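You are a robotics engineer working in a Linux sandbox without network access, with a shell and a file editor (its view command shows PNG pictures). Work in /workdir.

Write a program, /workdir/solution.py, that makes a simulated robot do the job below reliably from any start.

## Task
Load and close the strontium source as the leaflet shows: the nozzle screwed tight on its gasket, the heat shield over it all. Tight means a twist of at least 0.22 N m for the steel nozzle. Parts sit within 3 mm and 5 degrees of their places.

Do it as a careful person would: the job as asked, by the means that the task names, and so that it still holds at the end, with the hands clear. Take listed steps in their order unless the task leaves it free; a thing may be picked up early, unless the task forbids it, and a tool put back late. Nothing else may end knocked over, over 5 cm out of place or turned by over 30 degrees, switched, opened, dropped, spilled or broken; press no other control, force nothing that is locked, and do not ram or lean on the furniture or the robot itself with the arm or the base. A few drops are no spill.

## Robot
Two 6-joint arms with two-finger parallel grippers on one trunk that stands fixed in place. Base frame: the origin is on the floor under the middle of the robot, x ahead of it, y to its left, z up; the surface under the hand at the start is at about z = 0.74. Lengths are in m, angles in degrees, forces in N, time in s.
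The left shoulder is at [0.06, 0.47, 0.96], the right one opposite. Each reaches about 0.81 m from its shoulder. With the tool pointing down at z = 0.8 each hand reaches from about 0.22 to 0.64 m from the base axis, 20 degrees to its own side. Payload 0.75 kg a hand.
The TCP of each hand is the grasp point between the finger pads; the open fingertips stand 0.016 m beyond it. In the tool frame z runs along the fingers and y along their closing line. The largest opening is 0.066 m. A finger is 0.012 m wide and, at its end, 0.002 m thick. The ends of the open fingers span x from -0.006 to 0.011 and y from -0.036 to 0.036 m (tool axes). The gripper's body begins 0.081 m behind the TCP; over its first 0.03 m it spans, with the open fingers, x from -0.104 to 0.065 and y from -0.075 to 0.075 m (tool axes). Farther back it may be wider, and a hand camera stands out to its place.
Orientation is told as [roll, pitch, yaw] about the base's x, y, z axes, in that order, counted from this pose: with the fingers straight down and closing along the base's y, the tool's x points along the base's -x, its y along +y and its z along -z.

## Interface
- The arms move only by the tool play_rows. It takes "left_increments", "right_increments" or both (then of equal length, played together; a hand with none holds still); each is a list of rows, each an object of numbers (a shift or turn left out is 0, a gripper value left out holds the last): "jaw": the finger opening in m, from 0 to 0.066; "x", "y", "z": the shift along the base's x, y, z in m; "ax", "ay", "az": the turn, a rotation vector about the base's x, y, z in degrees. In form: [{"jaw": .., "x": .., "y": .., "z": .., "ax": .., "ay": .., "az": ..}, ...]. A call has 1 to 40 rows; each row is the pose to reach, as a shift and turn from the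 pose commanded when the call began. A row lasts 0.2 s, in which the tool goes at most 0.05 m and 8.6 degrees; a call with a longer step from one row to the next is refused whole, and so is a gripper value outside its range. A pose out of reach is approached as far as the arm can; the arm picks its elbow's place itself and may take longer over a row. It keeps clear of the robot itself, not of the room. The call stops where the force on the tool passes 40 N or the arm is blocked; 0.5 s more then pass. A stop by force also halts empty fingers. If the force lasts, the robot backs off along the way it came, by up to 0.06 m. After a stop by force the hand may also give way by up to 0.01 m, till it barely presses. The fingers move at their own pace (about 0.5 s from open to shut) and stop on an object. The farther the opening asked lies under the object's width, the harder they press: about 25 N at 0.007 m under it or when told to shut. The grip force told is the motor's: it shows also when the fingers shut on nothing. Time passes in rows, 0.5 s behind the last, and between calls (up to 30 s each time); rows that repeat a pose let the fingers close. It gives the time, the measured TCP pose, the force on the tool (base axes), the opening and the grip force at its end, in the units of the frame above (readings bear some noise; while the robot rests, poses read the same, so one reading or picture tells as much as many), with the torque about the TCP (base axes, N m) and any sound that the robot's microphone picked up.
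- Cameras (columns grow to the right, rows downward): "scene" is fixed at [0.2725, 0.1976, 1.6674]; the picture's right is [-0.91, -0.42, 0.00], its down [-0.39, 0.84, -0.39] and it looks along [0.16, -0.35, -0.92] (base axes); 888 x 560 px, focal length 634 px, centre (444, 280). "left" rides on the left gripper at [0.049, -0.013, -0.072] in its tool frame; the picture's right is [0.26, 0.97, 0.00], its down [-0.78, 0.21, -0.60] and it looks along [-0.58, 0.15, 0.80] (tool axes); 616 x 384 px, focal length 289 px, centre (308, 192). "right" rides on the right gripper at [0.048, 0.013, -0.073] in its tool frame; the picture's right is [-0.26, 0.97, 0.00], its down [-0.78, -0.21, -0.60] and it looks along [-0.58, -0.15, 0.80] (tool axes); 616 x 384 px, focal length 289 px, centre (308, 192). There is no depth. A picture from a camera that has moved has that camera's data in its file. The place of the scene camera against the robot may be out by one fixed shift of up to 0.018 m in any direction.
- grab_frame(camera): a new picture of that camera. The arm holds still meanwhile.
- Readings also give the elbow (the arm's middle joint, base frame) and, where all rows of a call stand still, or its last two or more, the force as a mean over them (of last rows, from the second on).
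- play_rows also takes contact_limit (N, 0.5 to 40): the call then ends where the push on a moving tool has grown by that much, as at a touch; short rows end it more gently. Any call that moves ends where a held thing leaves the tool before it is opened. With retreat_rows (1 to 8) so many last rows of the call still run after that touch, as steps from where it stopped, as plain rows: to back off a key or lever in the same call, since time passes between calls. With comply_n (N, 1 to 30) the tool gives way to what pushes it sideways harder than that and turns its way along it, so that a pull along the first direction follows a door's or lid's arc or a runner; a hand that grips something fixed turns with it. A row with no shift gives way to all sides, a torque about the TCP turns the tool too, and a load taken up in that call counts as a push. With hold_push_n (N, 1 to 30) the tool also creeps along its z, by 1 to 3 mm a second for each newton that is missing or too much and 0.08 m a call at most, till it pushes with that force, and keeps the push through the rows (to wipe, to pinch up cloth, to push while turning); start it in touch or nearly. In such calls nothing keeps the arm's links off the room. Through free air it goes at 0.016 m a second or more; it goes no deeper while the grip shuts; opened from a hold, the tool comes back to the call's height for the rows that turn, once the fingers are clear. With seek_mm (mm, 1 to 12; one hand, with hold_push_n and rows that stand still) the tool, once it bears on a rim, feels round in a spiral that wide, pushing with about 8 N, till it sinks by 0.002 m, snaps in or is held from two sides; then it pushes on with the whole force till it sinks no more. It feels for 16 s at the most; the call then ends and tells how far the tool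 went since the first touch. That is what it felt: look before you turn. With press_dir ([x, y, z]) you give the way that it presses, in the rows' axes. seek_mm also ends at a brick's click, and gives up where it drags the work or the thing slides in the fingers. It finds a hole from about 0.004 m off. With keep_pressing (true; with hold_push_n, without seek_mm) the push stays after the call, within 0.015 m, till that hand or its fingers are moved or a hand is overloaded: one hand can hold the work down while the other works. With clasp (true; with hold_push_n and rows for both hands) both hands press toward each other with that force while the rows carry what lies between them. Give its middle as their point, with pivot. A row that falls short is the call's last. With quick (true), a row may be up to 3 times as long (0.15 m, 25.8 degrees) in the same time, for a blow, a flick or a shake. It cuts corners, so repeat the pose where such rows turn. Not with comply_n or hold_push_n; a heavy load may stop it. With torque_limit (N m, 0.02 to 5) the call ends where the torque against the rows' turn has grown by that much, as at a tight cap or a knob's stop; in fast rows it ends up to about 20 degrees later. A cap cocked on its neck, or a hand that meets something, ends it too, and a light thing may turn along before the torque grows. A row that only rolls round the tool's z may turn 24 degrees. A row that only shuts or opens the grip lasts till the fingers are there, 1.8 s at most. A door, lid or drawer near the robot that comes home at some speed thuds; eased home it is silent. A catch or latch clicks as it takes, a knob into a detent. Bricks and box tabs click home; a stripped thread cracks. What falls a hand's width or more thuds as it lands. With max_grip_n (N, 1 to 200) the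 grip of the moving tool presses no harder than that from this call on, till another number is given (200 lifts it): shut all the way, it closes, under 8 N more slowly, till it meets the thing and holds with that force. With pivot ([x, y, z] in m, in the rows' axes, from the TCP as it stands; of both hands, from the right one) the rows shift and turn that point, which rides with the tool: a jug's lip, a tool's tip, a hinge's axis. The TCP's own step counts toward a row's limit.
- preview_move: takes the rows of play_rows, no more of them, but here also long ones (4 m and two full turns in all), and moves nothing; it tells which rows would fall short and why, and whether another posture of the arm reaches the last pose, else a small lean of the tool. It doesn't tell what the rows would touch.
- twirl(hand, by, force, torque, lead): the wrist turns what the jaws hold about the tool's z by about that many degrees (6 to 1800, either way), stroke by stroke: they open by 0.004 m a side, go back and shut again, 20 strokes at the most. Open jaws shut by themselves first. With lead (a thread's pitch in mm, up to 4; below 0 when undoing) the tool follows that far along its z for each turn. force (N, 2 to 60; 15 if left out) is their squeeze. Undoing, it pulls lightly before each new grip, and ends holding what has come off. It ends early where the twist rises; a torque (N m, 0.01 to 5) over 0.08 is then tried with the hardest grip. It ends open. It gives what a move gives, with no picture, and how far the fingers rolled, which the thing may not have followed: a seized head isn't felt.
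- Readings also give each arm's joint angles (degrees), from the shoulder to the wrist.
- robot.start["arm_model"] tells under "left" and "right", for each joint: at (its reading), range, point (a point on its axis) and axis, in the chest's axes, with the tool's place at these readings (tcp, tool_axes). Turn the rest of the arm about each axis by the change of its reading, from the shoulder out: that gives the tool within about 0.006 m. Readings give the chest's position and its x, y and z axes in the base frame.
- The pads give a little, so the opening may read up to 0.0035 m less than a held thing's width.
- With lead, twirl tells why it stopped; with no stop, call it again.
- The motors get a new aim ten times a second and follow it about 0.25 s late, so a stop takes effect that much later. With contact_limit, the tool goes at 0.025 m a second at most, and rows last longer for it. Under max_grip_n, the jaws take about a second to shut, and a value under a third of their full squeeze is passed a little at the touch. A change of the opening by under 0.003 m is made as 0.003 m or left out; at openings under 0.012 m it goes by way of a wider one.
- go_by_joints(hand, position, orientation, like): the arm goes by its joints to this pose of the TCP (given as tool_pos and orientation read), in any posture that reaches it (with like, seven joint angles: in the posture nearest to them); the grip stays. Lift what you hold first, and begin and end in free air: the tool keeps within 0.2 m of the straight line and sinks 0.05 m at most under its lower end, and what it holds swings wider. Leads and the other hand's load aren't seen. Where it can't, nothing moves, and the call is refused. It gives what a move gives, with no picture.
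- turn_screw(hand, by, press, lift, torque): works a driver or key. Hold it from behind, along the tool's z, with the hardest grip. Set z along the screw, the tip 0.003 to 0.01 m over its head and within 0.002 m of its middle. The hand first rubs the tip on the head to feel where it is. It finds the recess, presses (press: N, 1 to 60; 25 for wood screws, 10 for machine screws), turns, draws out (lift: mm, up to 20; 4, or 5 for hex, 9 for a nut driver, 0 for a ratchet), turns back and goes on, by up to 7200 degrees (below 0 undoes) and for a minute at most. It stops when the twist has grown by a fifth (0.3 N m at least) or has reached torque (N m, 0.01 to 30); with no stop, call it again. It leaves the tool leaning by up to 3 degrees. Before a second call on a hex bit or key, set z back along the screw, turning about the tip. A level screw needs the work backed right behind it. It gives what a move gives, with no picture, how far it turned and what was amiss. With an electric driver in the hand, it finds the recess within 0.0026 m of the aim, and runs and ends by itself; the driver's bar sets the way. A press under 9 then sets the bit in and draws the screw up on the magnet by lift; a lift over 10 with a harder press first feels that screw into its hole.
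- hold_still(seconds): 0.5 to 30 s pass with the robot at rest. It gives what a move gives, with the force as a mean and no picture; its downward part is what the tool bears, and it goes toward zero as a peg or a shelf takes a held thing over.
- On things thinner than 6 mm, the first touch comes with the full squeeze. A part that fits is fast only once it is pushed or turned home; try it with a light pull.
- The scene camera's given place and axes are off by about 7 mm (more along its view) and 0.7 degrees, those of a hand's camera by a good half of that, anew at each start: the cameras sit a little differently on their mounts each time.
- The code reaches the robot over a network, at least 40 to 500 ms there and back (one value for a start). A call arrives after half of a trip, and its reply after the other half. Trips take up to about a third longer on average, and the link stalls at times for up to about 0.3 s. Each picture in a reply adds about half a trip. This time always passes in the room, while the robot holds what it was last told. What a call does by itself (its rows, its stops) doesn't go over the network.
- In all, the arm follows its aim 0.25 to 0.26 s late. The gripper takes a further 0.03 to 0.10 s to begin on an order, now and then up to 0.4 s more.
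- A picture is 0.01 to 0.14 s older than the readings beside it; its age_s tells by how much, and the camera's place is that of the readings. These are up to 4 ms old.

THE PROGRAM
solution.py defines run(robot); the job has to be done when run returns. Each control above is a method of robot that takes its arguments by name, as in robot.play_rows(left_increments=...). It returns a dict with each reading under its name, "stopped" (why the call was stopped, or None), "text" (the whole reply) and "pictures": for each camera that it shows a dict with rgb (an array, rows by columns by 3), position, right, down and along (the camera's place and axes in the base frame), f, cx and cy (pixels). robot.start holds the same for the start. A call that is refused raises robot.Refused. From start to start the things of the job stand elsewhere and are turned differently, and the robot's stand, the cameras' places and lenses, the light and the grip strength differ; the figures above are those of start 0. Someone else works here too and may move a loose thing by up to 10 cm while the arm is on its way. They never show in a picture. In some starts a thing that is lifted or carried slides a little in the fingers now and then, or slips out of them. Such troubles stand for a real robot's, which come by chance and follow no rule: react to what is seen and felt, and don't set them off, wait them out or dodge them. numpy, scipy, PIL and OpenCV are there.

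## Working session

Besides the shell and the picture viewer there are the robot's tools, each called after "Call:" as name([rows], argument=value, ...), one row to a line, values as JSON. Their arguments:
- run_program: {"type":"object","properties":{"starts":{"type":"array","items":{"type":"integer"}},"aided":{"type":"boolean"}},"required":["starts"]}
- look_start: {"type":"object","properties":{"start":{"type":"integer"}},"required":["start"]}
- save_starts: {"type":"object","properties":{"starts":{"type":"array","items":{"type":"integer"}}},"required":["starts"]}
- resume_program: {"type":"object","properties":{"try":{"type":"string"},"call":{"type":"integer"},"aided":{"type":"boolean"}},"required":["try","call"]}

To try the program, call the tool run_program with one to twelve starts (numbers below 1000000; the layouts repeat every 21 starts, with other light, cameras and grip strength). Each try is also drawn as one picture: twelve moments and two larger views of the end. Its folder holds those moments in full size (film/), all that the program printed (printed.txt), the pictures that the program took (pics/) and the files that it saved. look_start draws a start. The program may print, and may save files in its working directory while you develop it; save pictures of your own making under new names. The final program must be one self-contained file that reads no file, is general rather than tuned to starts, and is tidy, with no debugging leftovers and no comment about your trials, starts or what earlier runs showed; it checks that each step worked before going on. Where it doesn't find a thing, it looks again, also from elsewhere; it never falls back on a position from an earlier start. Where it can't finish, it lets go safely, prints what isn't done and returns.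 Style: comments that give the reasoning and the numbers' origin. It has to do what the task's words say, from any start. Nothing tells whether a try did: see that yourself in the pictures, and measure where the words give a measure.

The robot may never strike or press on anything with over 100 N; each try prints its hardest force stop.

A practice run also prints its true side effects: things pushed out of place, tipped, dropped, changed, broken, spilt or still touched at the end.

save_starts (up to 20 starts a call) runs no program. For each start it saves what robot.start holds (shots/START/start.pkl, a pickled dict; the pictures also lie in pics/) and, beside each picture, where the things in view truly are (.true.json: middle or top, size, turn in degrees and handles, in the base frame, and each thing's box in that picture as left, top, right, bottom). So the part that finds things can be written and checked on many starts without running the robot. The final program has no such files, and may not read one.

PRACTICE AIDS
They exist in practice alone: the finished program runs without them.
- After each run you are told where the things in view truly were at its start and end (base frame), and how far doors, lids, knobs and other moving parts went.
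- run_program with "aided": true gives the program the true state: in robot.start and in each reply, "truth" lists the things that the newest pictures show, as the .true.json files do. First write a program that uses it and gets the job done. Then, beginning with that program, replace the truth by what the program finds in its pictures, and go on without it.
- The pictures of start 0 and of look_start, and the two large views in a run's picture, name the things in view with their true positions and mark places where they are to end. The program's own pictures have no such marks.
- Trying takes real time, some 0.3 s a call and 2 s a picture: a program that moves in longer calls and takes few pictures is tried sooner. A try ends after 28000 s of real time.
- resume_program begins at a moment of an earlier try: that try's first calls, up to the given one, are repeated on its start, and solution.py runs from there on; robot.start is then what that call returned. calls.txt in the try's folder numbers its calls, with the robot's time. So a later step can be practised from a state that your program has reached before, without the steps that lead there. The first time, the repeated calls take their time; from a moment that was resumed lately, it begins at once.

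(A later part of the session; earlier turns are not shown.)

```bash
cd /workdir && cat src/c_vision.py src/d_calib.py
```

```text
# ------------------------------------------------------------------ vision

# A finger in the tool frame, with y counted from its inner face; fitted to hand-camera pictures at several
# openings. Its outline there is made of three straight edges (start, direction, length, way out): the ridge
# on the camera's side, the tip and the far edge of the inner face. Two convex pieces cover all of it.
FINGER_EDGES = [((9.6, 2.3, 13.5), (0.2, 0.43, -1), 20, (0.3, 1, 0.3)), ((1, 0, 15.1), (1, 0, 0), 7, (0, 0, 1)),
                ((-1, 0.1, 13.5), (-0.35, 0.1, -1), 34, (-1, 0, 0))]
FINGER_PIECES = [np.array(piece) * MM for piece in (
    [(0, 0, 15.1), (9.3, 0, 15.1), (9.3, 1.9, 15.1), (0, 1.9, 15.1),
     (22, 6, -50), (22, 30, -50), (-23, 6, -50), (-23, 30, -50)],
    [(x, y, z) for x, z in ((18, -30), (26, -42), (29, -52), (25, -62), (-25, -62)) for y in (6, 33)])]


class View:
    """A picture with its camera's pose; that of a hand camera follows the arm's calibration."""

    def __init__(self, picture, arm=None):
        self.rgb = cv2.GaussianBlur(np.asarray(picture["rgb"], np.float32), (0, 0), 0.6)
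        self.focal = picture["f"]
        # The given centre counts from the picture's corner, an index from the first pixel's middle.
        self.centre = np.array([picture["cx"], picture["cy"]]) - 0.5
        self.size = np.array(self.rgb.shape[1::-1])
        self.pose = frame(picture["position"], Rotation.from_matrix(
            np.array([picture["right"], picture["down"], picture["along"]]).T).as_matrix())
        self.arm = arm
        self.screens = []                        # functions that tell which points other things hide from an eye
        self.fingers = np.zeros(self.rgb.shape[:2], np.uint8)
        self.maps = {}                           # the colours, worked out once for all copies of the view
        if arm:
            self.joints, self.width = inverse(arm.name, self.pose @ invert(arm.given_mount)), arm.width
            self.refresh()

    def refresh(self):
        """Take over the arm's present calibration, and mask its fingers."""
        self.tool = self.arm.pose_at(self.joints)
        self.pose = self.tool @ self.arm.mount
        self.fingers[:] = 0
        for bit, side in ((1, -1), (2, 1)):
            mask = np.zeros_like(self.fingers)
            for piece in FINGER_PIECES:
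                corners = self.project(carry(self.tool, (piece + [0, self.width / 2, 0]) * [1, side, 1]))
                cv2.fillConvexPoly(mask, cv2.convexHull(np.round(corners).astype(np.int32)), bit)
            self.fingers |= cv2.dilate(mask, np.ones((5, 5), np.uint8))

    def moved(self, motion):
        """The same picture with its camera's pose corrected."""
        view = copy.copy(self)
        view.pose = motion @ self.pose
        if self.arm:
            view.tool = motion @ self.tool
        return view

    @property
    def eye(self):
        return self.pose[:3, 3]

    def project(self, points):
        seen = (np.asarray(points) - self.eye) @ self.pose[:3, :3]
        return seen[..., :2] / np.maximum(seen[..., 2:], 1e-3) * self.focal + self.centre

    def ray(self, pixels):
        flat = (np.asarray(pixels, float) - self.centre) / self.focal
        return np.concatenate([flat, np.ones_like(flat[..., :1])], -1) @ self.pose[:3, :3].T

    def on_level(self, pixels, height):
        ray = self.ray(pixels)
        return self.eye + ray * ((height - self.eye[2]) / np.minimum(ray[..., 2:], -1e-3))

    def shows(self, points):
        """Which points lie in the picture and not behind a finger or a screen."""
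        pixels = self.project(points)
        clear = ((pixels > 3) & (pixels < self.size - 4)).all(-1)
        if self.arm:
            covered = self.pick(pixels, self.fingers)
            across = carry(invert(self.tool), points)[..., 1]
            for bit, side in ((1, -1), (2, 1)):
                outside = np.maximum(side * across, side * self.arm.mount[1, 3]) > self.width / 2
                clear &= ~(outside & (covered & bit > 0))
        for hides in self.screens:
            clear &= ~hides(points, self.eye)
        return clear

    def sample(self, pixels, image=None):
        image = self.rgb if image is None else image
        where = [pixels[..., 1], pixels[..., 0]]
        if image.ndim == 2:
            return map_coordinates(image, where, order=1, mode="nearest")
        return np.stack([self.sample(pixels, image[..., k]) for k in range(image.shape[2])], -1)

    def pick(self, pixels, image):
        """The nearest pixels' values, zero outside the picture."""
        index = np.clip(pixels + 0.5, 0, self.size - 1).astype(np.int32)
        return image[index[..., 1], index[..., 0]] * (np.abs(pixels - index).max(-1) < 1)

    def grain(self, blur):
        """Edge direction as a complex number of twice the normal's angle, of length 1 on any clear edge."""
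        across, down = (cv2.Sobel(self.rgb, -1, *order) / 8 for order in ((1, 0), (0, 1)))
        field = ((across + 1j * down) ** 2).sum(-1)
        field = field / (np.abs(field) + 60) * (self.fingers == 0)
        return cv2.GaussianBlur(field.real, (0, 0), blur) + 1j * cv2.GaussianBlur(field.imag, (0, 0), blur)

    @property
    def colours(self):
        """How well each pixel fits each colour (0 to 1). The green mat tells the light's cast and strength."""
        if self.maps:
            return self.maps
        red, green, blue = np.moveaxis(np.log(self.rgb + 4), -1, 0)
        warmth, blueness = red - green, blue - green
        mat = (warmth < min(np.percentile(warmth, 4) + 0.12, -0.03)) & (blueness < -0.05) & (green > 3.7)
        if mat.sum() < 500:
            mat = warmth <= np.percentile(warmth, 4)
        # In white light the mat has 0.3 less red and 0.25 less blue than green, on this log scale.
        warmth, blueness = warmth - np.median(warmth[mat]) - 0.3, blueness - np.median(blueness[mat]) - 0.25
        light = green - np.median(green[mat])

        def ramp(value, zero, one):
            return np.clip((value - zero) / (one - zero), 0, 1)

        bare = ramp(warmth, -0.2, -0.1)
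        grey = bare * ramp(warmth, 0.3, 0.15) * ramp(blueness, -0.6, -0.4)
        maps = {"bare": bare, "red": ramp(warmth, 0.3, 0.7) * ramp(blueness + 0.3 * warmth, -0.3, -0.1),
                "copper": ramp(warmth, 0.1, 0.25) * ramp(blueness + 0.3 * warmth, -0.05, -0.2),
                "brass": ramp(warmth, -0.15, 0) * ramp(blueness, -0.4, -0.65), "white": grey * ramp(light, -0.1, 0.3),
                "steel": grey * ramp(light, -0.6, -0.25), "olive": grey * ramp(light, -0.55, -0.15),
                "black": grey * ramp(light, -0.1, -0.4)}
        self.maps.update({colour: fit * (self.fingers == 0) for colour, fit in maps.items()})
        return self.maps


# How the colour changes across an edge, going outward. ANY takes whichever change is strongest.
ANY = (0.0, 0.0, 0.0)
DARK = (0.58, 0.58, 0.58)
BRIGHT = (-0.58, -0.58, -0.58)
WARM = (-1.0, 0.5, 0.5)


def edge(points, along, outward, change):
    """Samples of an edge, a row each: place, direction of the edge, way out of the thing, colour change."""
    return np.hstack([np.broadcast_to(part, np.shape(points)) for part in (points, along, outward, change)])


def circle(centre, radius, count, change=ANY):
    angle = (np.arange(count) + 0.5) * 2 * np.pi / count
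    out = np.c_[np.cos(angle), np.sin(angle), np.zeros(count)]
    return edge(np.asarray(centre) + radius * out, np.cross(UP, out), out, change)


def flanks(eye, radius, low, high, count, change=ANY):
    """The two lines where the sight grazes an upright cylinder."""
    if norm(eye[:2]) < radius * 1.05:
        return np.zeros((0, 12))
    heights = (low + (high - low) * (np.arange(count) + 0.5) / count)[:, None] * UP
    outs = [level(bearing(eye) + side * np.arccos(radius / norm(eye[:2]))) for side in (-1, 1)]
    return np.vstack([edge(heights + radius * out, UP, out, change) for out in outs])


def behind(points, eye, radius, low, high, centre=(0, 0)):
    """Which points an upright cylinder hides from the eye."""
    sight = eye - points
    start = points[..., :2] - centre
    rise = np.where(np.abs(sight[..., 2]) < 1e-9, 1e-9, sight[..., 2])
    ends = np.clip([(low - points[..., 2]) / rise, (high - points[..., 2]) / rise], 0, 1)
    first, last = ends.min(0), ends.max(0)
    nearest = np.clip(-(start * sight[..., :2]).sum(-1) / ((sight[..., :2] ** 2).sum(-1) + 1e-12), first, last)
    return (last > first + 1e-4) & (norm(start + nearest[..., None] * sight[..., :2]) < radius)


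def outline(view, shape, pose):
    """A shape's visible edge samples in a view: points in the base frame, pixels, outward normals, changes."""
    rows = shape(carry(invert(pose), view.eye))
    points = carry(pose, rows[:, :3])
    pixels = view.project(points)
    along = unit(view.project(points + rows[:, 3:6] @ pose[:3, :3].T * 1e-4) - pixels)
    normals = np.c_[along[:, 1], -along[:, 0]]
    out = view.project(points + rows[:, 6:9] @ pose[:3, :3].T * 1e-4) - pixels
    normals *= np.where((out * normals).sum(1) < 0, -1, 1)[:, None]
    keep = view.shows(points)
    return points[keep], pixels[keep], normals[keep], rows[keep, 9:]


def find_edges(view, pixels, normals, changes, reach):
    """How far along its normal each sample's edge lies (pixels), and whether there is one."""
    steps = np.arange(-reach - 1, reach + 1.01, 0.5)
    colours = view.sample(pixels[:, None] + steps[:, None] * normals[:, None])
    slope, steps = colours[:, 2:] - colours[:, :-2], steps[1:-1]
    score = np.where(changes.any(1)[:, None], (slope * changes[:, None]).sum(-1), norm(slope))
    peak = np.zeros_like(score)
    peak[:, 1:-1] = score[:, 1:-1] * (score[:, 1:-1] >= np.maximum(score[:, 2:], score[:, :-2]))
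    best = np.clip((peak * np.exp(-0.5 * (steps / reach) ** 2)).argmax(1), 1, len(steps) - 2)
    index = np.arange(len(pixels))
    before, top, after = (score[index, best + k] for k in (-1, 0, 1))
    offset = steps[best] + 0.25 * (before - after) / np.minimum(before - 2 * top + after, -1e-6)
    return offset, peak[index, best] > 5      # grain alone changes by less than 5 grey levels a pixel


def edge_scores(view, shape, pose, shifts, grain):
    """For each shift of the pose, how well the picture's edges run along the shape's (about 0 to 1)."""
    points, _, normals, _ = outline(view, shape, pose)
    if not len(points):
        return np.zeros(len(shifts))
    facing = (normals[:, 0] - 1j * normals[:, 1]) ** 2
    return np.concatenate([(view.pick(view.project(points + part[:, None]), grain) * facing).real.mean(1)
                           for part in np.array_split(shifts, len(shifts) // 2000 + 1)])


def peaks(places, scores, apart, count):
    """The indices of the best scores whose places lie well apart."""
    scores, best = np.array(scores), []
    while len(best) < count and np.isfinite(scores.max()):
        best.append(scores.argmax())
        scores[norm(places - places[best[-1]]) < apart] = -np.inf
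    return best


def grid(radius, step):
    """Level shifts that fill a disc."""
    line = np.arange(-np.ceil(radius / step), np.ceil(radius / step) + 1) * step
    shifts = np.stack(np.meshgrid(line, line, [0.0]), -1).reshape(-1, 3)
    return shifts[norm(shifts) <= radius + 1e-9]


class Fit:
    """A fitted pose, its information matrix, and the share of the shape's edges found where they belong."""

    def __init__(self, pose, information, share, count):
        self.pose, self.information, self.share, self.count = pose, information, share, count

    @property
    def place(self):
        return self.pose[:3, 3]


def fit_shape(views, shape, pose, spread, reaches=(6, 4, 3, 2, 2), expected=None):
    """Move a shape until its edges lie on those of the pictures.

    spread: how far each of the six parts of the pose may be from the expected pose (one sigma).
    """
    expected = pose if expected is None else expected
    prior = np.diag(1 / np.square(spread)) if np.ndim(spread) == 1 else np.linalg.inv(spread)
    for reach in reaches:
        slopes, offsets, total = [np.zeros((0, 6))], [np.zeros(0)], 0
        for view in views:
            points, pixels, normals, changes = outline(view, shape, pose)
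            if len(points):
                offset, found = find_edges(view, pixels, normals, changes, reach)
                pull = np.stack([((view.project(points + step) - pixels) * normals).sum(1)
                                 for step in np.eye(3) * 1e-5], 1) / 1e-5
                slopes.append(np.hstack([pull, np.cross(points - pose[:3, 3], pull)])[found])
                offsets.append(offset[found])
                total += len(points)
        slope, offset = np.vstack(slopes), np.concatenate(offsets)
        # Neighbouring samples share their errors, so each counts as if it were a pixel or more off.
        sigma, step, away = max(1.0, reach / 2), np.zeros(6), gap(expected, pose)
        for scale in (reach, reach / 2, reach / 4, reach / 4, reach / 4):
            weight = 1 / (1 + ((offset - slope @ step) / scale) ** 2) / sigma ** 2
            information = slope.T * weight @ slope
            step = np.linalg.solve(information + prior, slope.T * weight @ offset - prior @ away)
        pose = nudged(pose, step)
    good = (np.abs(offset - slope @ step) < 0.8).sum()
    return Fit(pose, information, good / max(total, 1), total)


def finger_shape(width):
    rows = []
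    for start, direction, length, outward in FINGER_EDGES:
        points = (np.array(start) + np.outer(np.linspace(0, length, 4 + length // 2), direction)) * MM + [0, width / 2, 0]
        for mirror in ([1, -1, 1], [1, 1, 1]):
            rows.append(edge(points * mirror, unit(np.multiply(direction, mirror)), np.multiply(outward, mirror), ANY))
    return lambda eye: np.vstack(rows)


def fit_fingers(view, search):
    """Fit the empty fingers in a hand camera's view; the fit's pose is the tool's."""
    bare, shape, pose = copy.copy(view), finger_shape(view.width), view.tool
    bare.fingers = np.zeros_like(view.fingers)
    if search:
        # A camera sits up to 9 mm across its line of sight and 16 mm along it from its given place.
        shifts = np.vstack([grid(10 * MM, 0.8 * MM) + depth * MM * UP for depth in range(-16, 17)]) @ view.pose[:3, :3].T
        pose = shifted(pose, shifts[edge_scores(bare, shape, pose, shifts, bare.grain(1.5)).argmax()])
    return fit_shape([bare], shape, pose, [2 * MM] * 3 + [0.4 * DEG] * 3, (4, 3, 2, 2))


# ------------------------------------------------------------------ source
# Sizes measured in calibrated hand-camera pictures. The source's frame lies in the middle of the
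# copper body's top face, its y axis through the two heater holes.

BODY_RADIUS, BODY_HEIGHT, BODY_TOP = 35 * MM, 36.3 * MM, TABLE + 74 * MM
NECK_RADIUS, NECK_HEIGHT, BORE_RADIUS = 13.35 * MM, 14.2 * MM, 9.2 * MM
HOLES = np.array([[0, -27.25, 0], [0, 27.25, 0]]) * MM
FLANGE_RADIUS, PLATE_RADIUS, PLATE_HEIGHT = 51.5 * MM, 85 * MM, 16 * MM
DOTS = np.array([46 * MM * level(k * np.pi / 4) - BODY_HEIGHT * UP for k in range(8)])


def source_shape(eye, marks=True):
    """The source's edges; without its marks (holes and dots) it looks the same however it is turned."""
    foot = circle(-BODY_HEIGHT * UP, BODY_RADIUS, 50, WARM)
    flange = np.vstack([circle(-BODY_HEIGHT * UP, FLANGE_RADIUS, 40)] + [circle(dot, 3 * MM, 8, DARK) for dot in DOTS if marks])
    rows = np.vstack([circle((0, 0, 0), BODY_RADIUS, 60), foot[((eye - foot[:, :3]) * foot[:, 6:9]).sum(1) > 0],
                      flanks(eye, BODY_RADIUS, -BODY_HEIGHT, 0, 6, WARM),
                      flange[~behind(flange[:, :3], eye, BODY_RADIUS + 1.5 * MM, -BODY_HEIGHT, 0)]]
                     + [circle(hole, 4.05 * MM, 10, DARK) for hole in HOLES if marks])
    rows = rows[~behind(rows[:, :3], eye, NECK_RADIUS + 1.5 * MM, 0, NECK_HEIGHT)]
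    return np.vstack([rows, circle(NECK_HEIGHT * UP, NECK_RADIUS, 24), circle(NECK_HEIGHT * UP, BORE_RADIUS, 18, DARK)])


def plain_source_shape(eye):
    return source_shape(eye, marks=False)


def source_turn(view, pose):
    """Turn the source's pose about its axis until the two holes and the flange's dots fall on dark spots."""
    grey = view.rgb.mean(-1)
    size = 3 * MM / norm(pose[:3, 3] - view.eye) * view.focal
    spots = cv2.GaussianBlur(grey, (0, 0), size * 0.5) - cv2.GaussianBlur(grey, (0, 0), size * 1.5)

    def darkness(angle):
        turned = pose @ frame(axes=about_z(angle))
        eye, marks = carry(invert(turned), view.eye), np.vstack([HOLES, HOLES, DOTS])
        marks = marks[~behind(marks, eye, BODY_RADIUS, -BODY_HEIGHT, 0) & ~behind(marks, eye, NECK_RADIUS, 0, NECK_HEIGHT)]
        return view.sample(view.project(carry(turned, marks)), spots).sum()

    return pose @ frame(axes=about_z(min(np.arange(-90, 90, 1.5) * DEG, key=darkness)))


def first_source_fit(view, pose):
    """Fit the source in a view whose camera may still be centimetres and several degrees off."""
    sight = pose[:3, 3] - view.eye
    across = grid(0.06, 0.008 * norm(sight)) @ view.pose[:3, :3].T
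    shifts = np.vstack([across + sight * farther for farther in np.arange(-0.15, 0.16, 0.03)])
    scores = edge_scores(view, plain_source_shape, pose, shifts, view.grain(2.0))
    fits = []
    for index in peaks(shifts, scores, 0.008, 8):
        start = fit_shape([view], plain_source_shape, shifted(pose, shifts[index]), [0.01] * 3 + [4 * DEG] * 3,
                          (6, 5, 4, 3)).pose
        fits.append(fit_shape([view], source_shape, source_turn(view, start), [0.01] * 3 + [5 * DEG] * 3))
    return max(fits, key=lambda fit: fit.share)


def source_from_above(view):
    """Find the source in the scene picture, anywhere that the hands can work."""
    red, green, blue = np.moveaxis(view.rgb, -1, 0)
    copper = np.clip((red - green) / (red + 20) / 0.25, 0, 1) * np.clip(((red - blue) / (red + 20) - 0.3) / 0.2, 0, 1)
    grain, best = view.grain(1.0), []
    for tile in grid(0.3, 0.08) + [0.47, 0, BODY_TOP]:
        shifts = grid(0.06, 2 * MM)
        scores = edge_scores(view, plain_source_shape, frame(tile), shifts, grain)
        ring = circle(tile, 25 * MM, 16)[:, :3]
        scores += 0.3 * view.pick(view.project(ring + shifts[:, None]), copper).mean(1)
        best.append((scores.max(), tile + shifts[scores.argmax()]))
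    score, place = max(best, key=lambda found: found[0])
    return source_turn(view, frame(place)), score


# ------------------------------------------------------------- calibration

# How far the joints may be from their readings (one sigma): the wrist's rolls are off the most.
ZERO_SPREAD = np.array([1.5, 1.0, 1.0, 3.0, 2.0, 4.0]) * DEG
MOUNT_SPREAD = np.array([4 * MM] * 3 + [0.25 * DEG] * 3)
# The source's height is known; the scene camera tells its place and turn only roughly.
SOURCE_SPREAD = np.array([0.03, 0.03, 0.5 * MM, 10 * DEG])


class Calibration:
    """Finds the joints' offsets, the cameras' mounts and the source's pose from views of source and fingers."""

    def __init__(self, arms, source):
        self.arms, self.sights = arms, []
        self.source = source
        self.values = np.r_[source[:2, 3], BODY_TOP, bearing(source[:3, 0]), np.zeros(24)]
        self.expected = self.values.copy()

    def add(self, view, fit, fingers=False):
        spin = np.kron(np.eye(2), view.pose[:3, :3].T)
        # The readings' rounding and the joints' creep add about 0.2 mm and 0.08 degrees to each view.
        spread = np.linalg.inv(spin @ fit.information @ spin.T + np.eye(6)) + np.diag([0.2 * MM] * 3 + [0.08 * DEG] * 3) ** 2
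        self.sights.append((view.arm, None if fingers else view.joints, invert(view.pose) @ fit.pose,
                            np.linalg.cholesky(np.linalg.inv(spread)).T))

    def unpack(self, values):
        parts = {arm: values[4 + 12 * k:16 + 12 * k] for k, arm in enumerate(self.arms)}
        return frame(values[:3], about_z(values[3])), parts

    def misses(self, values):
        source, parts = self.unpack(values)
        from_tool = {arm: invert(nudged(arm.given_mount, part[6:])) for arm, part in parts.items()}
        rows = []
        for arm, joints, seen, white in self.sights:
            in_tool = np.eye(4) if joints is None else invert(forward(arm.name, joints + parts[arm][:6])) @ source
            rows.append(white @ gap(seen, from_tool[arm] @ in_tool))
        return np.concatenate(rows)

    def solve(self):
        """Gauss-Newton steps, in which views that disagree with the rest count less and less."""
        prior = np.diag(np.r_[SOURCE_SPREAD, ZERO_SPREAD, MOUNT_SPREAD, ZERO_SPREAD, MOUNT_SPREAD] ** -2.0)
        for tolerance in (1e3, 30, 6, 3, 3):
            miss = self.misses(self.values)
            slope = np.array([self.misses(self.values + step) - miss for step in np.eye(28) * 1e-6]).T / 1e-6
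            weight = 1 / (1 + (miss / tolerance) ** 2)
            self.values = self.values - np.linalg.solve(slope.T * weight @ slope + prior,
                                                        slope.T * weight @ miss + prior @ (self.values - self.expected))
        self.source, parts = self.unpack(self.values)
        for arm, part in parts.items():
            arm.zero, arm.mount = part[:6], nudged(arm.given_mount, part[6:])
```

```bash
cd /workdir && cat src/e_parts.py src/f_room.py
```

```text
# ------------------------------------------------------------------- parts

# The point between the finger pads that is laid on a part's axis: their middle, 4 mm behind the tips.
PINCH = np.array([4.4, 0, 11]) * MM


class Part:
    """A turned part. Its frame lies in the middle of the end that goes down, with z along its axis.

    sections: (from, to, radius, colour) in mm, measured in calibrated close-ups.
    rings: further circles on its ends, as (height, radius).
    hold: (height, width) of the place where the fingers take it.
    """

    def __init__(self, name, sections, rings, hold):
        self.name = name
        self.sections = [(low * MM, high * MM, radius * MM, colour) for low, high, radius, colour in sections]
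        self.rings = np.array(rings).reshape(-1, 2) * MM
        self.grip_height, self.grip_width = np.array(hold) * MM
        self.length = self.sections[-1][1]
        self.radius = max(section[2] for section in self.sections)
        self.key = max(self.sections, key=lambda section: section[2])     # the stoutest section
        # The colour that must not be round it: most parts have the mat there, gasket and slug their black stands.
        self.apart = self.key[3] if self.key[3] in ("copper", "olive") else "bare"
        self.grip_force = 25 if self.radius > 15 * MM else 15
        self.pose = None                         # where it was last seen at rest
        self.score = 0                           # how well the scene camera made it out there
        self.not_at = []                         # places where a close look did not find it
        self.handled = False

    def middle(self, pose):
        """The middle of the stoutest section."""
        return carry(pose, (self.key[0] + self.key[1]) / 2 * UP)

    def attitudes(self, lying):
        """The poses in which it stands or lies at the origin."""
        if not lying:
            return [np.eye(4)]
        return [frame(self.radius * UP, about_z(angle) @ about_y(np.pi / 2)) @ frame(-self.middle(np.eye(4)))
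                for angle in np.arange(0, 360, 15) * DEG]

    def hold(self, lean):
        """Its pose in the tool frame when the fingers take it at this lean from its axis."""
        return invert(frame(self.grip_height * UP, tool_axes(0, lean)) @ frame(-PINCH))

    def hides(self, points, eye):
        return np.any([behind(points, eye, radius - 0.1 * MM, low + 0.05 * MM, high - 0.05 * MM)
                       for low, high, radius, _ in self.sections], axis=0)

    def shape(self, eye):
        rows = [circle(height * UP, radius, 20) for height, radius in self.rings]
        for low, high, radius, colour in self.sections:
            change = WARM if colour in ("red", "copper") else ANY
            count = int(np.clip(radius / (0.35 * MM), 10, 50))
            rows += [circle(low * UP, radius, count), circle(high * UP, radius, count, change),
                     flanks(eye, radius, low, high, int(np.clip((high - low) / (2 * MM), 1, 20)), change)]
        rows = np.vstack(rows)
        return rows[~self.hides(rows[:, :3], eye)]

    def paint(self, eye, pixel):
        """Groups of points (points, colour, weight) that should show a colour, or with a weight below 0 should not."""
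        groups, (_, _, _, main) = [], self.key
        for low, high, radius, colour in self.sections:
            side = np.vstack([circle((low + (high - low) * share) * UP, radius, 12) for share in (0.2, 0.5, 0.8)])
            points = [side[(unit(eye - side[:, :3]) * side[:, 6:9]).sum(1) > 0.3, :3]]
            for height in (low, high):
                inner = max([ring for at, ring in self.rings if at == height], default=0.4 * radius)
                points.append(circle(height * UP, (inner + radius) / 2, 12)[:, :3])
            points = np.vstack(points)
            points = points[~self.hides(points, eye)]
            if len(points) > 3:
                groups.append((points, colour, 1.0 if colour == main else 0.3))
        rows = self.shape(eye)[::2]
        sight = unit(rows[:, :3] - eye)
        points = rows[:, :3] + unit(np.cross(sight, np.cross(rows[:, 6:9], sight))) * max(3 * pixel, 0.25 * self.radius)
        points = points[~self.hides(2 * points - eye, eye)]
        total = sum(weight for _, _, weight in groups)
        return [(points, colour, weight / total) for points, colour, weight in groups] + [(points, self.apart, -1.5)]

    def balls(self):
        """Balls (place, radius) that fill the part."""
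        return np.array([[0, 0, height, radius] for low, high, radius, _ in self.sections
                         for height in np.linspace(min(low + radius, (low + high) / 2), max(high - radius, (low + high) / 2), 3)])

    def posts(self):
        """Upright cylinders (x, y, radius, top) that cover the part where it stands or lies."""
        if self.pose[2, 2] > 0.9:
            return [[*self.pose[:2, 3], radius, self.pose[2, 3] + high] for _, high, radius, _ in self.sections]
        return [[*carry(self.pose, ball[:3])[:2], ball[3], carry(self.pose, ball[:3])[2] + ball[3]] for ball in self.balls()]


class Plate:
    """A flat rectangle of one colour, given by its middle and half of each side."""

    def __init__(self, middle, half_width, half_length, colour, margin):
        self.middle, self.halves = np.array(middle), np.array([half_width, half_length])
        self.colour, self.margin = colour, margin

    def shape(self, eye):
        along = np.linspace(-0.9, 0.9, 14)[:, None]
        return np.vstack([edge(self.middle + side * out + along * run, unit(run), unit(side * out), ANY)
                          for out, run in (self.halves, self.halves[::-1]) for side in (-1, 1)])

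    def paint(self, eye, pixel):
        rows = self.shape(eye)
        return [(rows[:, :3] + side * self.margin * rows[:, 6:9], self.colour, weight)
                for side, weight in ((-0.6, 1.0), (1.0, -1.0))]


# The leaflet is a card tent: half its depth, half its length and its height. Its frame lies on the table
# under the ridge, with x pointing away from the robot; the lower half of its front is looked for.
LEAFLET = np.array([0.0965, 0.21, 0.265])
LEAFLET_FRONT = Plate(LEAFLET * [-0.75, 0, 0.25], LEAFLET * [0.25, 0, 0.25], LEAFLET * [0, 1, 0], "bare", 0.012)
# The loading block's top. The slug stands 4 mm over the table in a hole 57 mm from the block's middle.
BLOCK_TOP = Plate(22 * MM * UP, (0, 21 * MM, 0), (76 * MM, 0, 0), "black", 0.012)
SLUG_HOLE = np.array([57, 0, 4]) * MM
# The gasket lies 18 mm over the table on the shoulder of its peg.
PEG, PEG_SHOULDER = Part("peg", [(0, 4.5, 24, "black"), (4.5, 18, 11.3, "black")], [], (0, 0)), 18 * MM


def likeness(view, thing, pose, shifts, grain=None):
    """For each shift of the pose, how well the picture's colours, and its edges if given, fit the thing (to 1)."""
    scores = np.zeros(len(shifts))
    for points, colour, weight in thing.paint(carry(invert(pose), view.eye), norm(pose[:3, 3] - view.eye) / view.focal):
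        if len(points):
            scores += weight * view.pick(view.project(carry(pose, points) + shifts[:, None]), view.colours[colour]).mean(1)
    return scores if grain is None else (scores + edge_scores(view, thing.shape, pose, shifts, grain)) / 2


def spots(view, colours, size, centre, reach, allowed):
    """The places, on the level of the centre, where a patch of this radius and the first colour stands out
    most from the second colour."""
    line = np.arange(-reach, reach, size / 3)
    places = np.stack(np.meshgrid(line, line, [0.0]), -1)[:, :, 0] + centre
    inner, outer = (view.pick(view.project(places), view.colours[colour]).astype(np.float32) for colour in colours)
    contrast = (cv2.GaussianBlur(inner, (0, 0), 1.8) - cv2.GaussianBlur(outer, (0, 0), 5)).ravel()
    places = places.reshape(-1, 3)
    kept = (contrast > 0.03) & (norm(places - centre) < reach) & allowed(places)
    return places[kept][peaks(places[kept], contrast[kept], 1.5 * size, 8)] if kept.any() else []


def best_match(view, thing, poses, reach, grain):
    """The best (score, pose) of a thing within a level shift of one of these poses."""
    found = []
    for pose in poses:
        shifts = grid(reach, reach / 4)
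        scores = likeness(view, thing, pose, shifts)
        found.append((scores.max(), shifted(pose, shifts[scores.argmax()])))
    finer = []
    for _, pose in sorted(found, key=lambda match: -match[0])[:4]:
        shifts = grid(reach / 2, reach / 12)
        scores = likeness(view, thing, pose, shifts, grain)
        finer.append((scores.max(), shifted(pose, shifts[scores.argmax()])))
    return max(finer, key=lambda match: match[0])


def find_part(view, part, centre, reach, lying, allowed):
    """Matches (score, pose) of a part that stands or lies on the level of the centre."""
    low, high, radius, colour = part.key
    attitudes = part.attitudes(lying)
    height = radius if lying else max(high - radius, (low + high) / 2)
    grain = view.grain(np.clip(0.08 * radius / norm(centre - view.eye) * view.focal, 1, 2.5))
    return [best_match(view, part, [shifted(pose, place - height * UP) for pose in attitudes], 0.5 * radius + 3 * MM, grain)
            for place in spots(view, (colour, part.apart), radius, centre + height * UP, reach, allowed)]


def best_fit(views, part, poses, shifts, spread):
    """The best (score, fit) of a part in close views, starting from these poses and shifts.

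    spread: a function that gives the covariance of a pose. The score is the mean of the likeness and the
    fit's share: over 0.5 for the part itself, under 0.45 for anything else.
    """
    grains, found = [view.grain(2.0) for view in views], []
    for pose in poses:
        scores = sum(likeness(view, part, pose, shifts, grain) for view, grain in zip(views, grains))
        found += [(scores[index], shifted(pose, shifts[index])) for index in peaks(shifts, scores, 4 * MM, 4)]
    fits = [fit_shape(views, part.shape, pose, spread(pose)) for _, pose in sorted(found, key=lambda match: -match[0])[:8]]
    scores = [(fit.share + np.mean([likeness(view, part, fit.pose, np.zeros((1, 3)), grain) for view, grain in zip(views, grains)])) / 2
              for fit in fits]
    return max(zip(scores, fits), key=lambda match: match[0])


def fit_resting(views, part, guess, reach):
    """The (score, fit) of a part that rests within a level shift of a guess."""
    middle, lying = part.middle(guess), tilt_of(guess) > 45 * DEG
    poses = [shifted(pose, middle - part.middle(pose)) for pose in part.attitudes(lying)]
    sigmas = [5 * MM, 5 * MM, 1.2 * MM, 0.3 * DEG, 0.3 * DEG, (8 if lying else 0.1) * DEG]
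    pixel = norm(middle - views[-1].eye) / views[-1].focal
    return best_fit(views, part, poses, grid(reach, (5 if lying else 3) * pixel),
                    lambda pose: spread_about(pose, frame(part.middle(pose)), sigmas))


def fit_held(views, part, tool, hold):
    """The (score, fit) of a part in the fingers: it may slide along their faces and swing about their closing line."""
    pinch = tool @ frame(PINCH)
    poses = [pinch @ frame(axes=about_y(swing)) @ frame(-PINCH) @ hold for swing in np.arange(-24, 25, 3) * DEG]
    shifts = grid(10 * MM, 1.2 * MM)[:, [0, 2, 1]] @ tool[:3, :3].T
    sigmas = [4 * MM, 0.8 * MM, 4 * MM, 2 * DEG, 6 * DEG, 2 * DEG]
    return best_fit(views, part, poses, shifts, lambda pose: spread_about(pose, pinch, sigmas))


def find_leaflet(view, source):
    """It stands behind the source and faces the robot, give or take 30 degrees."""
    shifts, found = grid(0.24, 0.008), []
    for angle in np.arange(-30, 31, 3) * DEG:
        pose = frame([source[0, 3] + 0.28, source[1, 3], TABLE], about_z(angle))
        scores = likeness(view, LEAFLET_FRONT, pose, shifts)
        found.append((scores.max(), shifted(pose, shifts[scores.argmax()])))
    pose = max(found, key=lambda match: match[0])[1]
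    return best_match(view, LEAFLET_FRONT, [pose @ frame(axes=about_z(k * DEG)) for k in (-2, -1, 0, 1, 2)], 0.012, view.grain(1.5))


def find_block(view, slug, centre, reach, allowed):
    """The loading block's (score, pose), turned so that the slug is at the end that its x axis points to."""
    grain, turns = view.grain(1.2), [about_z(angle) for angle in np.arange(0, 180, 6) * DEG]
    matches = [best_match(view, BLOCK_TOP, [frame(place - BLOCK_TOP.middle, axes) for axes in turns], 0.035, grain)
               for place in spots(view, ("black", "bare"), 0.035, centre + BLOCK_TOP.middle, reach, allowed)]
    if not matches:
        return 0, None
    score, pose = max(matches, key=lambda match: match[0])
    score, pose = best_match(view, BLOCK_TOP, [pose @ frame(axes=about_z(k * DEG)) for k in (-3, -1, 1, 3)], 0.012, grain)
    ends = [pose, pose @ frame(axes=about_z(np.pi))]
    return score, max(ends, key=lambda end: best_match(view, slug, [end @ frame(SLUG_HOLE)], 0.008, grain)[0])


def make_parts():
    heater = [(0, 32, 3.75, "steel"), (32, 47, 6, "red")]
    return [Part("first heater", heater, [], (40, 12)),
            Part("second heater", heater, [], (40, 12)),
            Part("crucible", [(0, 47.3, 9, "white")], [(47.3, 6.1)], (41, 18)),
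            Part("slug", [(0, 53.2, 5.9, "olive")], [(54.2, 4.9)], (48, 12)),
            Part("gasket", [(0, 2, 13.5, "copper")], [(2, 9.5), (0, 9.5)], (2, 27)),
            Part("nozzle", [(0, 35, 17.5, "steel"), (35, 38, 15.5, "steel"), (38, 44, 4.5, "brass")], [(0, 13.6), (10, 17.5)], (24, 35)),
            Part("shield", [(0, 92.5, 38.2, "steel"), (92.5, 115, 14, "steel")], [(115, 8.8)], (103, 28))]


# ---------------------------------------------------------------- planning

# Balls (x, y, z, radius in mm, margins included) that cover a finger, y counted from its inner face,
# and the rest of the hand: rail, both camera housings and the wrist.
FINGER_BALLS = np.array([(x, y, z, 1.2) for z, xs, ys in ((14.5, (0.3, 4.6, 9), (1,)), (8, (-2, 4, 10.5), (1.3, 4.2)))
                         for x in xs for y in ys]
                        + [(x, 5.5, 0, 4.5) for x in (-3, 3.5, 10)] + [(x, 9, -13, 8) for x in (-5, 2.5, 10)]
                        + [(-5, 14, -30, 13), (9, 14, -30, 13), (-9, 21, -52, 21), (13, 21, -52, 21)]) * MM
HAND_BALLS = np.array([(x, y, -97, 26) for x in (-14, 14) for y in (-56, -19, 19, 56)]
                      + [(52, y, -78, 22) for y in (-12, 12)] + [(-85, y, -106, 27) for y in (-8, 8)]
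                      + [(-50, 0, -112, 26), (0, 0, -140, 42), (0, 0, -195, 42)]) * MM
# A posture drawn in toward the shoulder, for shoulder, elbow and wrist pitch: the hand is 0.3 m over the table.
TUCKED = np.array([-25, 112, 85]) * DEG
PARKED = {name: frame([0.25, 0.5 * side, 1.08], tool_axes(0.15 * side, 0)) for name, side in SIDE.items()}


def moved_balls(pose, balls):
    return np.c_[carry(pose, balls[:, :3]), balls[:, 3]]


def arm_balls(arm, joints, width, loaded=False):
    """Balls in the base frame that cover an arm and, if loaded, what it holds."""
    tool = arm.pose_at(joints)
    fingers = FINGER_BALLS + [0, width / 2, 0, 0]
    load = [moved_balls(arm.hold, arm.part.balls())] if loaded and arm.part else []
    hand = np.vstack([fingers, fingers * [1, -1, 1, 1], HAND_BALLS] + load)
    elbow, wrist = elbow_of(arm.name, joints + arm.zero), carry(tool, -HAND * UP)
    forearm = np.c_[np.linspace(elbow, wrist, 6)[:-1], np.full(5, 0.045)]
    return np.vstack([moved_balls(tool, hand), forearm])


def behind_balls(balls, points, eye):
    sight, offset = unit(eye - points), balls[:, :3] - points[:, None]
    along = np.maximum((offset * sight[:, None]).sum(-1), 0)
    return ((offset ** 2).sum(-1) - along ** 2 < balls[:, 3] ** 2).any(1)


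def behind_part(part, pose, points, eye):
    return part.hides(carry(invert(pose), points), carry(invert(pose), eye))


def behind_posts(posts, points, eye):
    return np.any([behind(points, eye, radius, TABLE - 0.01, top, (x, y)) for x, y, radius, top in posts], axis=0)


class Room:
    """What the arms must keep off, and ways round it."""

    def __init__(self, arms, parts):
        self.arms, self.parts = arms, parts
        self.source = self.leaflet = None
        self.stands = {}                         # the posts of the slug's block and of the gasket's peg, by part

    def other(self, arm):
        return next(one for one in self.arms if one is not arm)

    def source_posts(self):
        """Upright cylinders (x, y, radius, top): base plate, flange, body and neck."""
        x, y, top = self.source[:3, 3]
        return [[x, y, PLATE_RADIUS, TABLE + PLATE_HEIGHT], [x, y, FLANGE_RADIUS, top - BODY_HEIGHT + 2 * MM],
                [x, y, BODY_RADIUS, top], [x, y, NECK_RADIUS, top + NECK_HEIGHT]]

    def posts(self, but=None):
        posts = self.source_posts() + [post for stand in self.stands.values() for post in stand]
        resting = [part for part in self.parts if part.pose is not None and part is not but]
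        return np.array(posts + [post for part in resting for post in part.posts()])

    def over_leaflet(self, points):
        x, y, z = np.moveaxis(carry(invert(self.leaflet), points), -1, 0)
        slope = (np.abs(x) * LEAFLET[2] + z * LEAFLET[0] - LEAFLET[0] * LEAFLET[2]) / np.hypot(LEAFLET[0], LEAFLET[2])
        return np.max([slope, np.abs(y) - LEAFLET[1], z - LEAFLET[2]], axis=0)

    def behind_leaflet(self, points, eye):
        return (self.over_leaflet(points + unit(eye - points) * np.arange(0, 0.4, 0.02)[:, None, None]) < 0.005).any(0)

    def screened(self, view, but):
        """The view, knowing what all things but one (a part, or None for the source) hide in it."""
        view = copy.copy(view)
        poses = {part: part.pose for part in self.parts} | {arm.part: arm.pose @ arm.hold for arm in self.arms if arm.part}
        view.screens = [partial(behind_part, part, pose) for part, pose in poses.items() if part is not but and pose is not None]
        view.screens += [partial(behind_balls, arm_balls(arm, arm.joints, arm.width)) for arm in self.arms if arm is not view.arm]
        if but is not None:
            view.screens.append(partial(behind_posts, self.source_posts()[1:] + self.stands.get(but, [])))
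        return view

    def checker(self, arm=None, but=None):
        """A function that tells by how much balls clear the things but one; for an arm's balls, the other arm too."""
        posts = self.posts(but)
        others = arm and arm_balls(self.other(arm), self.other(arm).joints, self.other(arm).width, loaded=True)
        # The neighbouring job's chassis (0.1 m high) and plugs begin 0.33 m to the source's right.
        edge_y, edge_x = self.source[1, 3] - 0.325, self.source[0, 3] + 0.02

        def clearance(balls):
            place, radius = balls[:, :3], balls[:, 3]
            beside, over = norm(place[:, None, :2] - posts[:, :2]) - posts[:, 2], place[:, 2:] - posts[:, 3]
            free = [np.where((beside > 0) & (over > 0), np.hypot(beside, over), np.maximum(beside, over)).min(1),
                    place[:, 2] - TABLE,
                    np.maximum(place[:, 1] - edge_y, place[:, 2] - TABLE - 0.02),
                    np.max([place[:, 1] - edge_y, edge_x - place[:, 0], place[:, 2] - TABLE - 0.11], axis=0),
                    self.over_leaflet(place) - 0.008]
            if arm:
                free.append((norm(place[:, None] - others[:, :3]) - others[:, 3]).min(1) - 0.012)
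            return (np.min(free, axis=0) - radius).min()

        return clearance

    def route(self, arm, goal):
        """Joint readings from here to a posture: straight if that is free, else by way of tucked postures."""
        clearance = self.checker(arm)

        def free(joints):
            return clearance(arm_balls(arm, joints, max(arm.width, arm.jaw), loaded=True))

        def tucked(joints, share):
            joints = joints.copy()
            joints[[1, 2, 4]] += share * (TUCKED - joints[[1, 2, 4]])
            return joints

        ends = [(arm.pose_at(joints)[:3, 3], free(joints)) for joints in (arm.joints, goal)]
        best = (-np.inf, None)
        for first, second in sorted(itertools.product((0, 0.25, 0.5, 1), repeat=2), key=sum):
            corners = [arm.joints, tucked(arm.joints, first), tucked(goal, second), goal]
            path = []
            for a, b in zip(corners, corners[1:]):
                span = max(np.abs(b - a).max() / (3 * DEG), norm(gap(arm.pose_at(a), arm.pose_at(b))[:3]) / 0.018)
                path += list(np.linspace(a, b, int(np.ceil(span)) + 1)[1:])
            # Fast moves stray by a centimetre or so; near its ends a way need be no freer than they are.
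            spare = min((free(joints) - min([0.02] + [at_end + 0.15 * norm(arm.pose_at(joints)[:3, 3] - place) - 2 * MM
                                                      for place, at_end in ends]) for joints in path), default=0)
            best = max(best, (spare, path), key=lambda way: way[0])
            if spare >= 0:
                break
        if best[0] < -0.012:
            raise Trouble("there is no free way for the %s arm" % arm.name)
        return best[1][-3::-2][::-1] + best[1][-2:]

    def travel(self, arm, pose, jaw=None):
        goal = arm.joints_for(pose)
        arm.follow(self.route(arm, goal) or [goal], jaw, rest=2)

    def park(self, arm):
        """Out of the scene camera's and the other arm's way."""
        if norm(arm.pose[:3, 3] - PARKED[arm.name][:3, 3]) > 0.05:
            self.travel(arm, PARKED[arm.name])

    def viewpoint(self, arm, target, azimuth, lean, distance, tilt=0.0):
        """A free pose, as like the wished one as may be, whose camera sees the target over the fingertips."""
        clearance = self.checker(arm)
        sight = arm.mount[:3, :3] @ unit(np.array([0, -0.4, 1.0]))
        changes = itertools.product(np.arange(-60, 61, 15) * DEG, np.arange(-40, 61, 10) * DEG, np.arange(0, 0.16, 0.025))
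        for swing, more, farther in sorted(changes, key=lambda c: c[0] ** 2 + c[1] ** 2 + (8 * c[2]) ** 2):
            axes = tool_axes(azimuth + swing, lean + more) @ about_x(tilt)
            pose = frame(target - axes @ (arm.mount[:3, 3] + sight * (distance + farther)), axes)
            joints = arm.joints_for(pose)
            if ease(joints) > 0 and clearance(arm_balls(arm, joints, OPEN)) > 0.012:
                ray = np.linspace(target, carry(pose, arm.mount[:3, 3]), 12)[3:]
                if clearance(np.c_[ray, np.zeros(9)]) > 0:
                    return pose
        raise Trouble("the %s hand cannot get a view" % arm.name)
```

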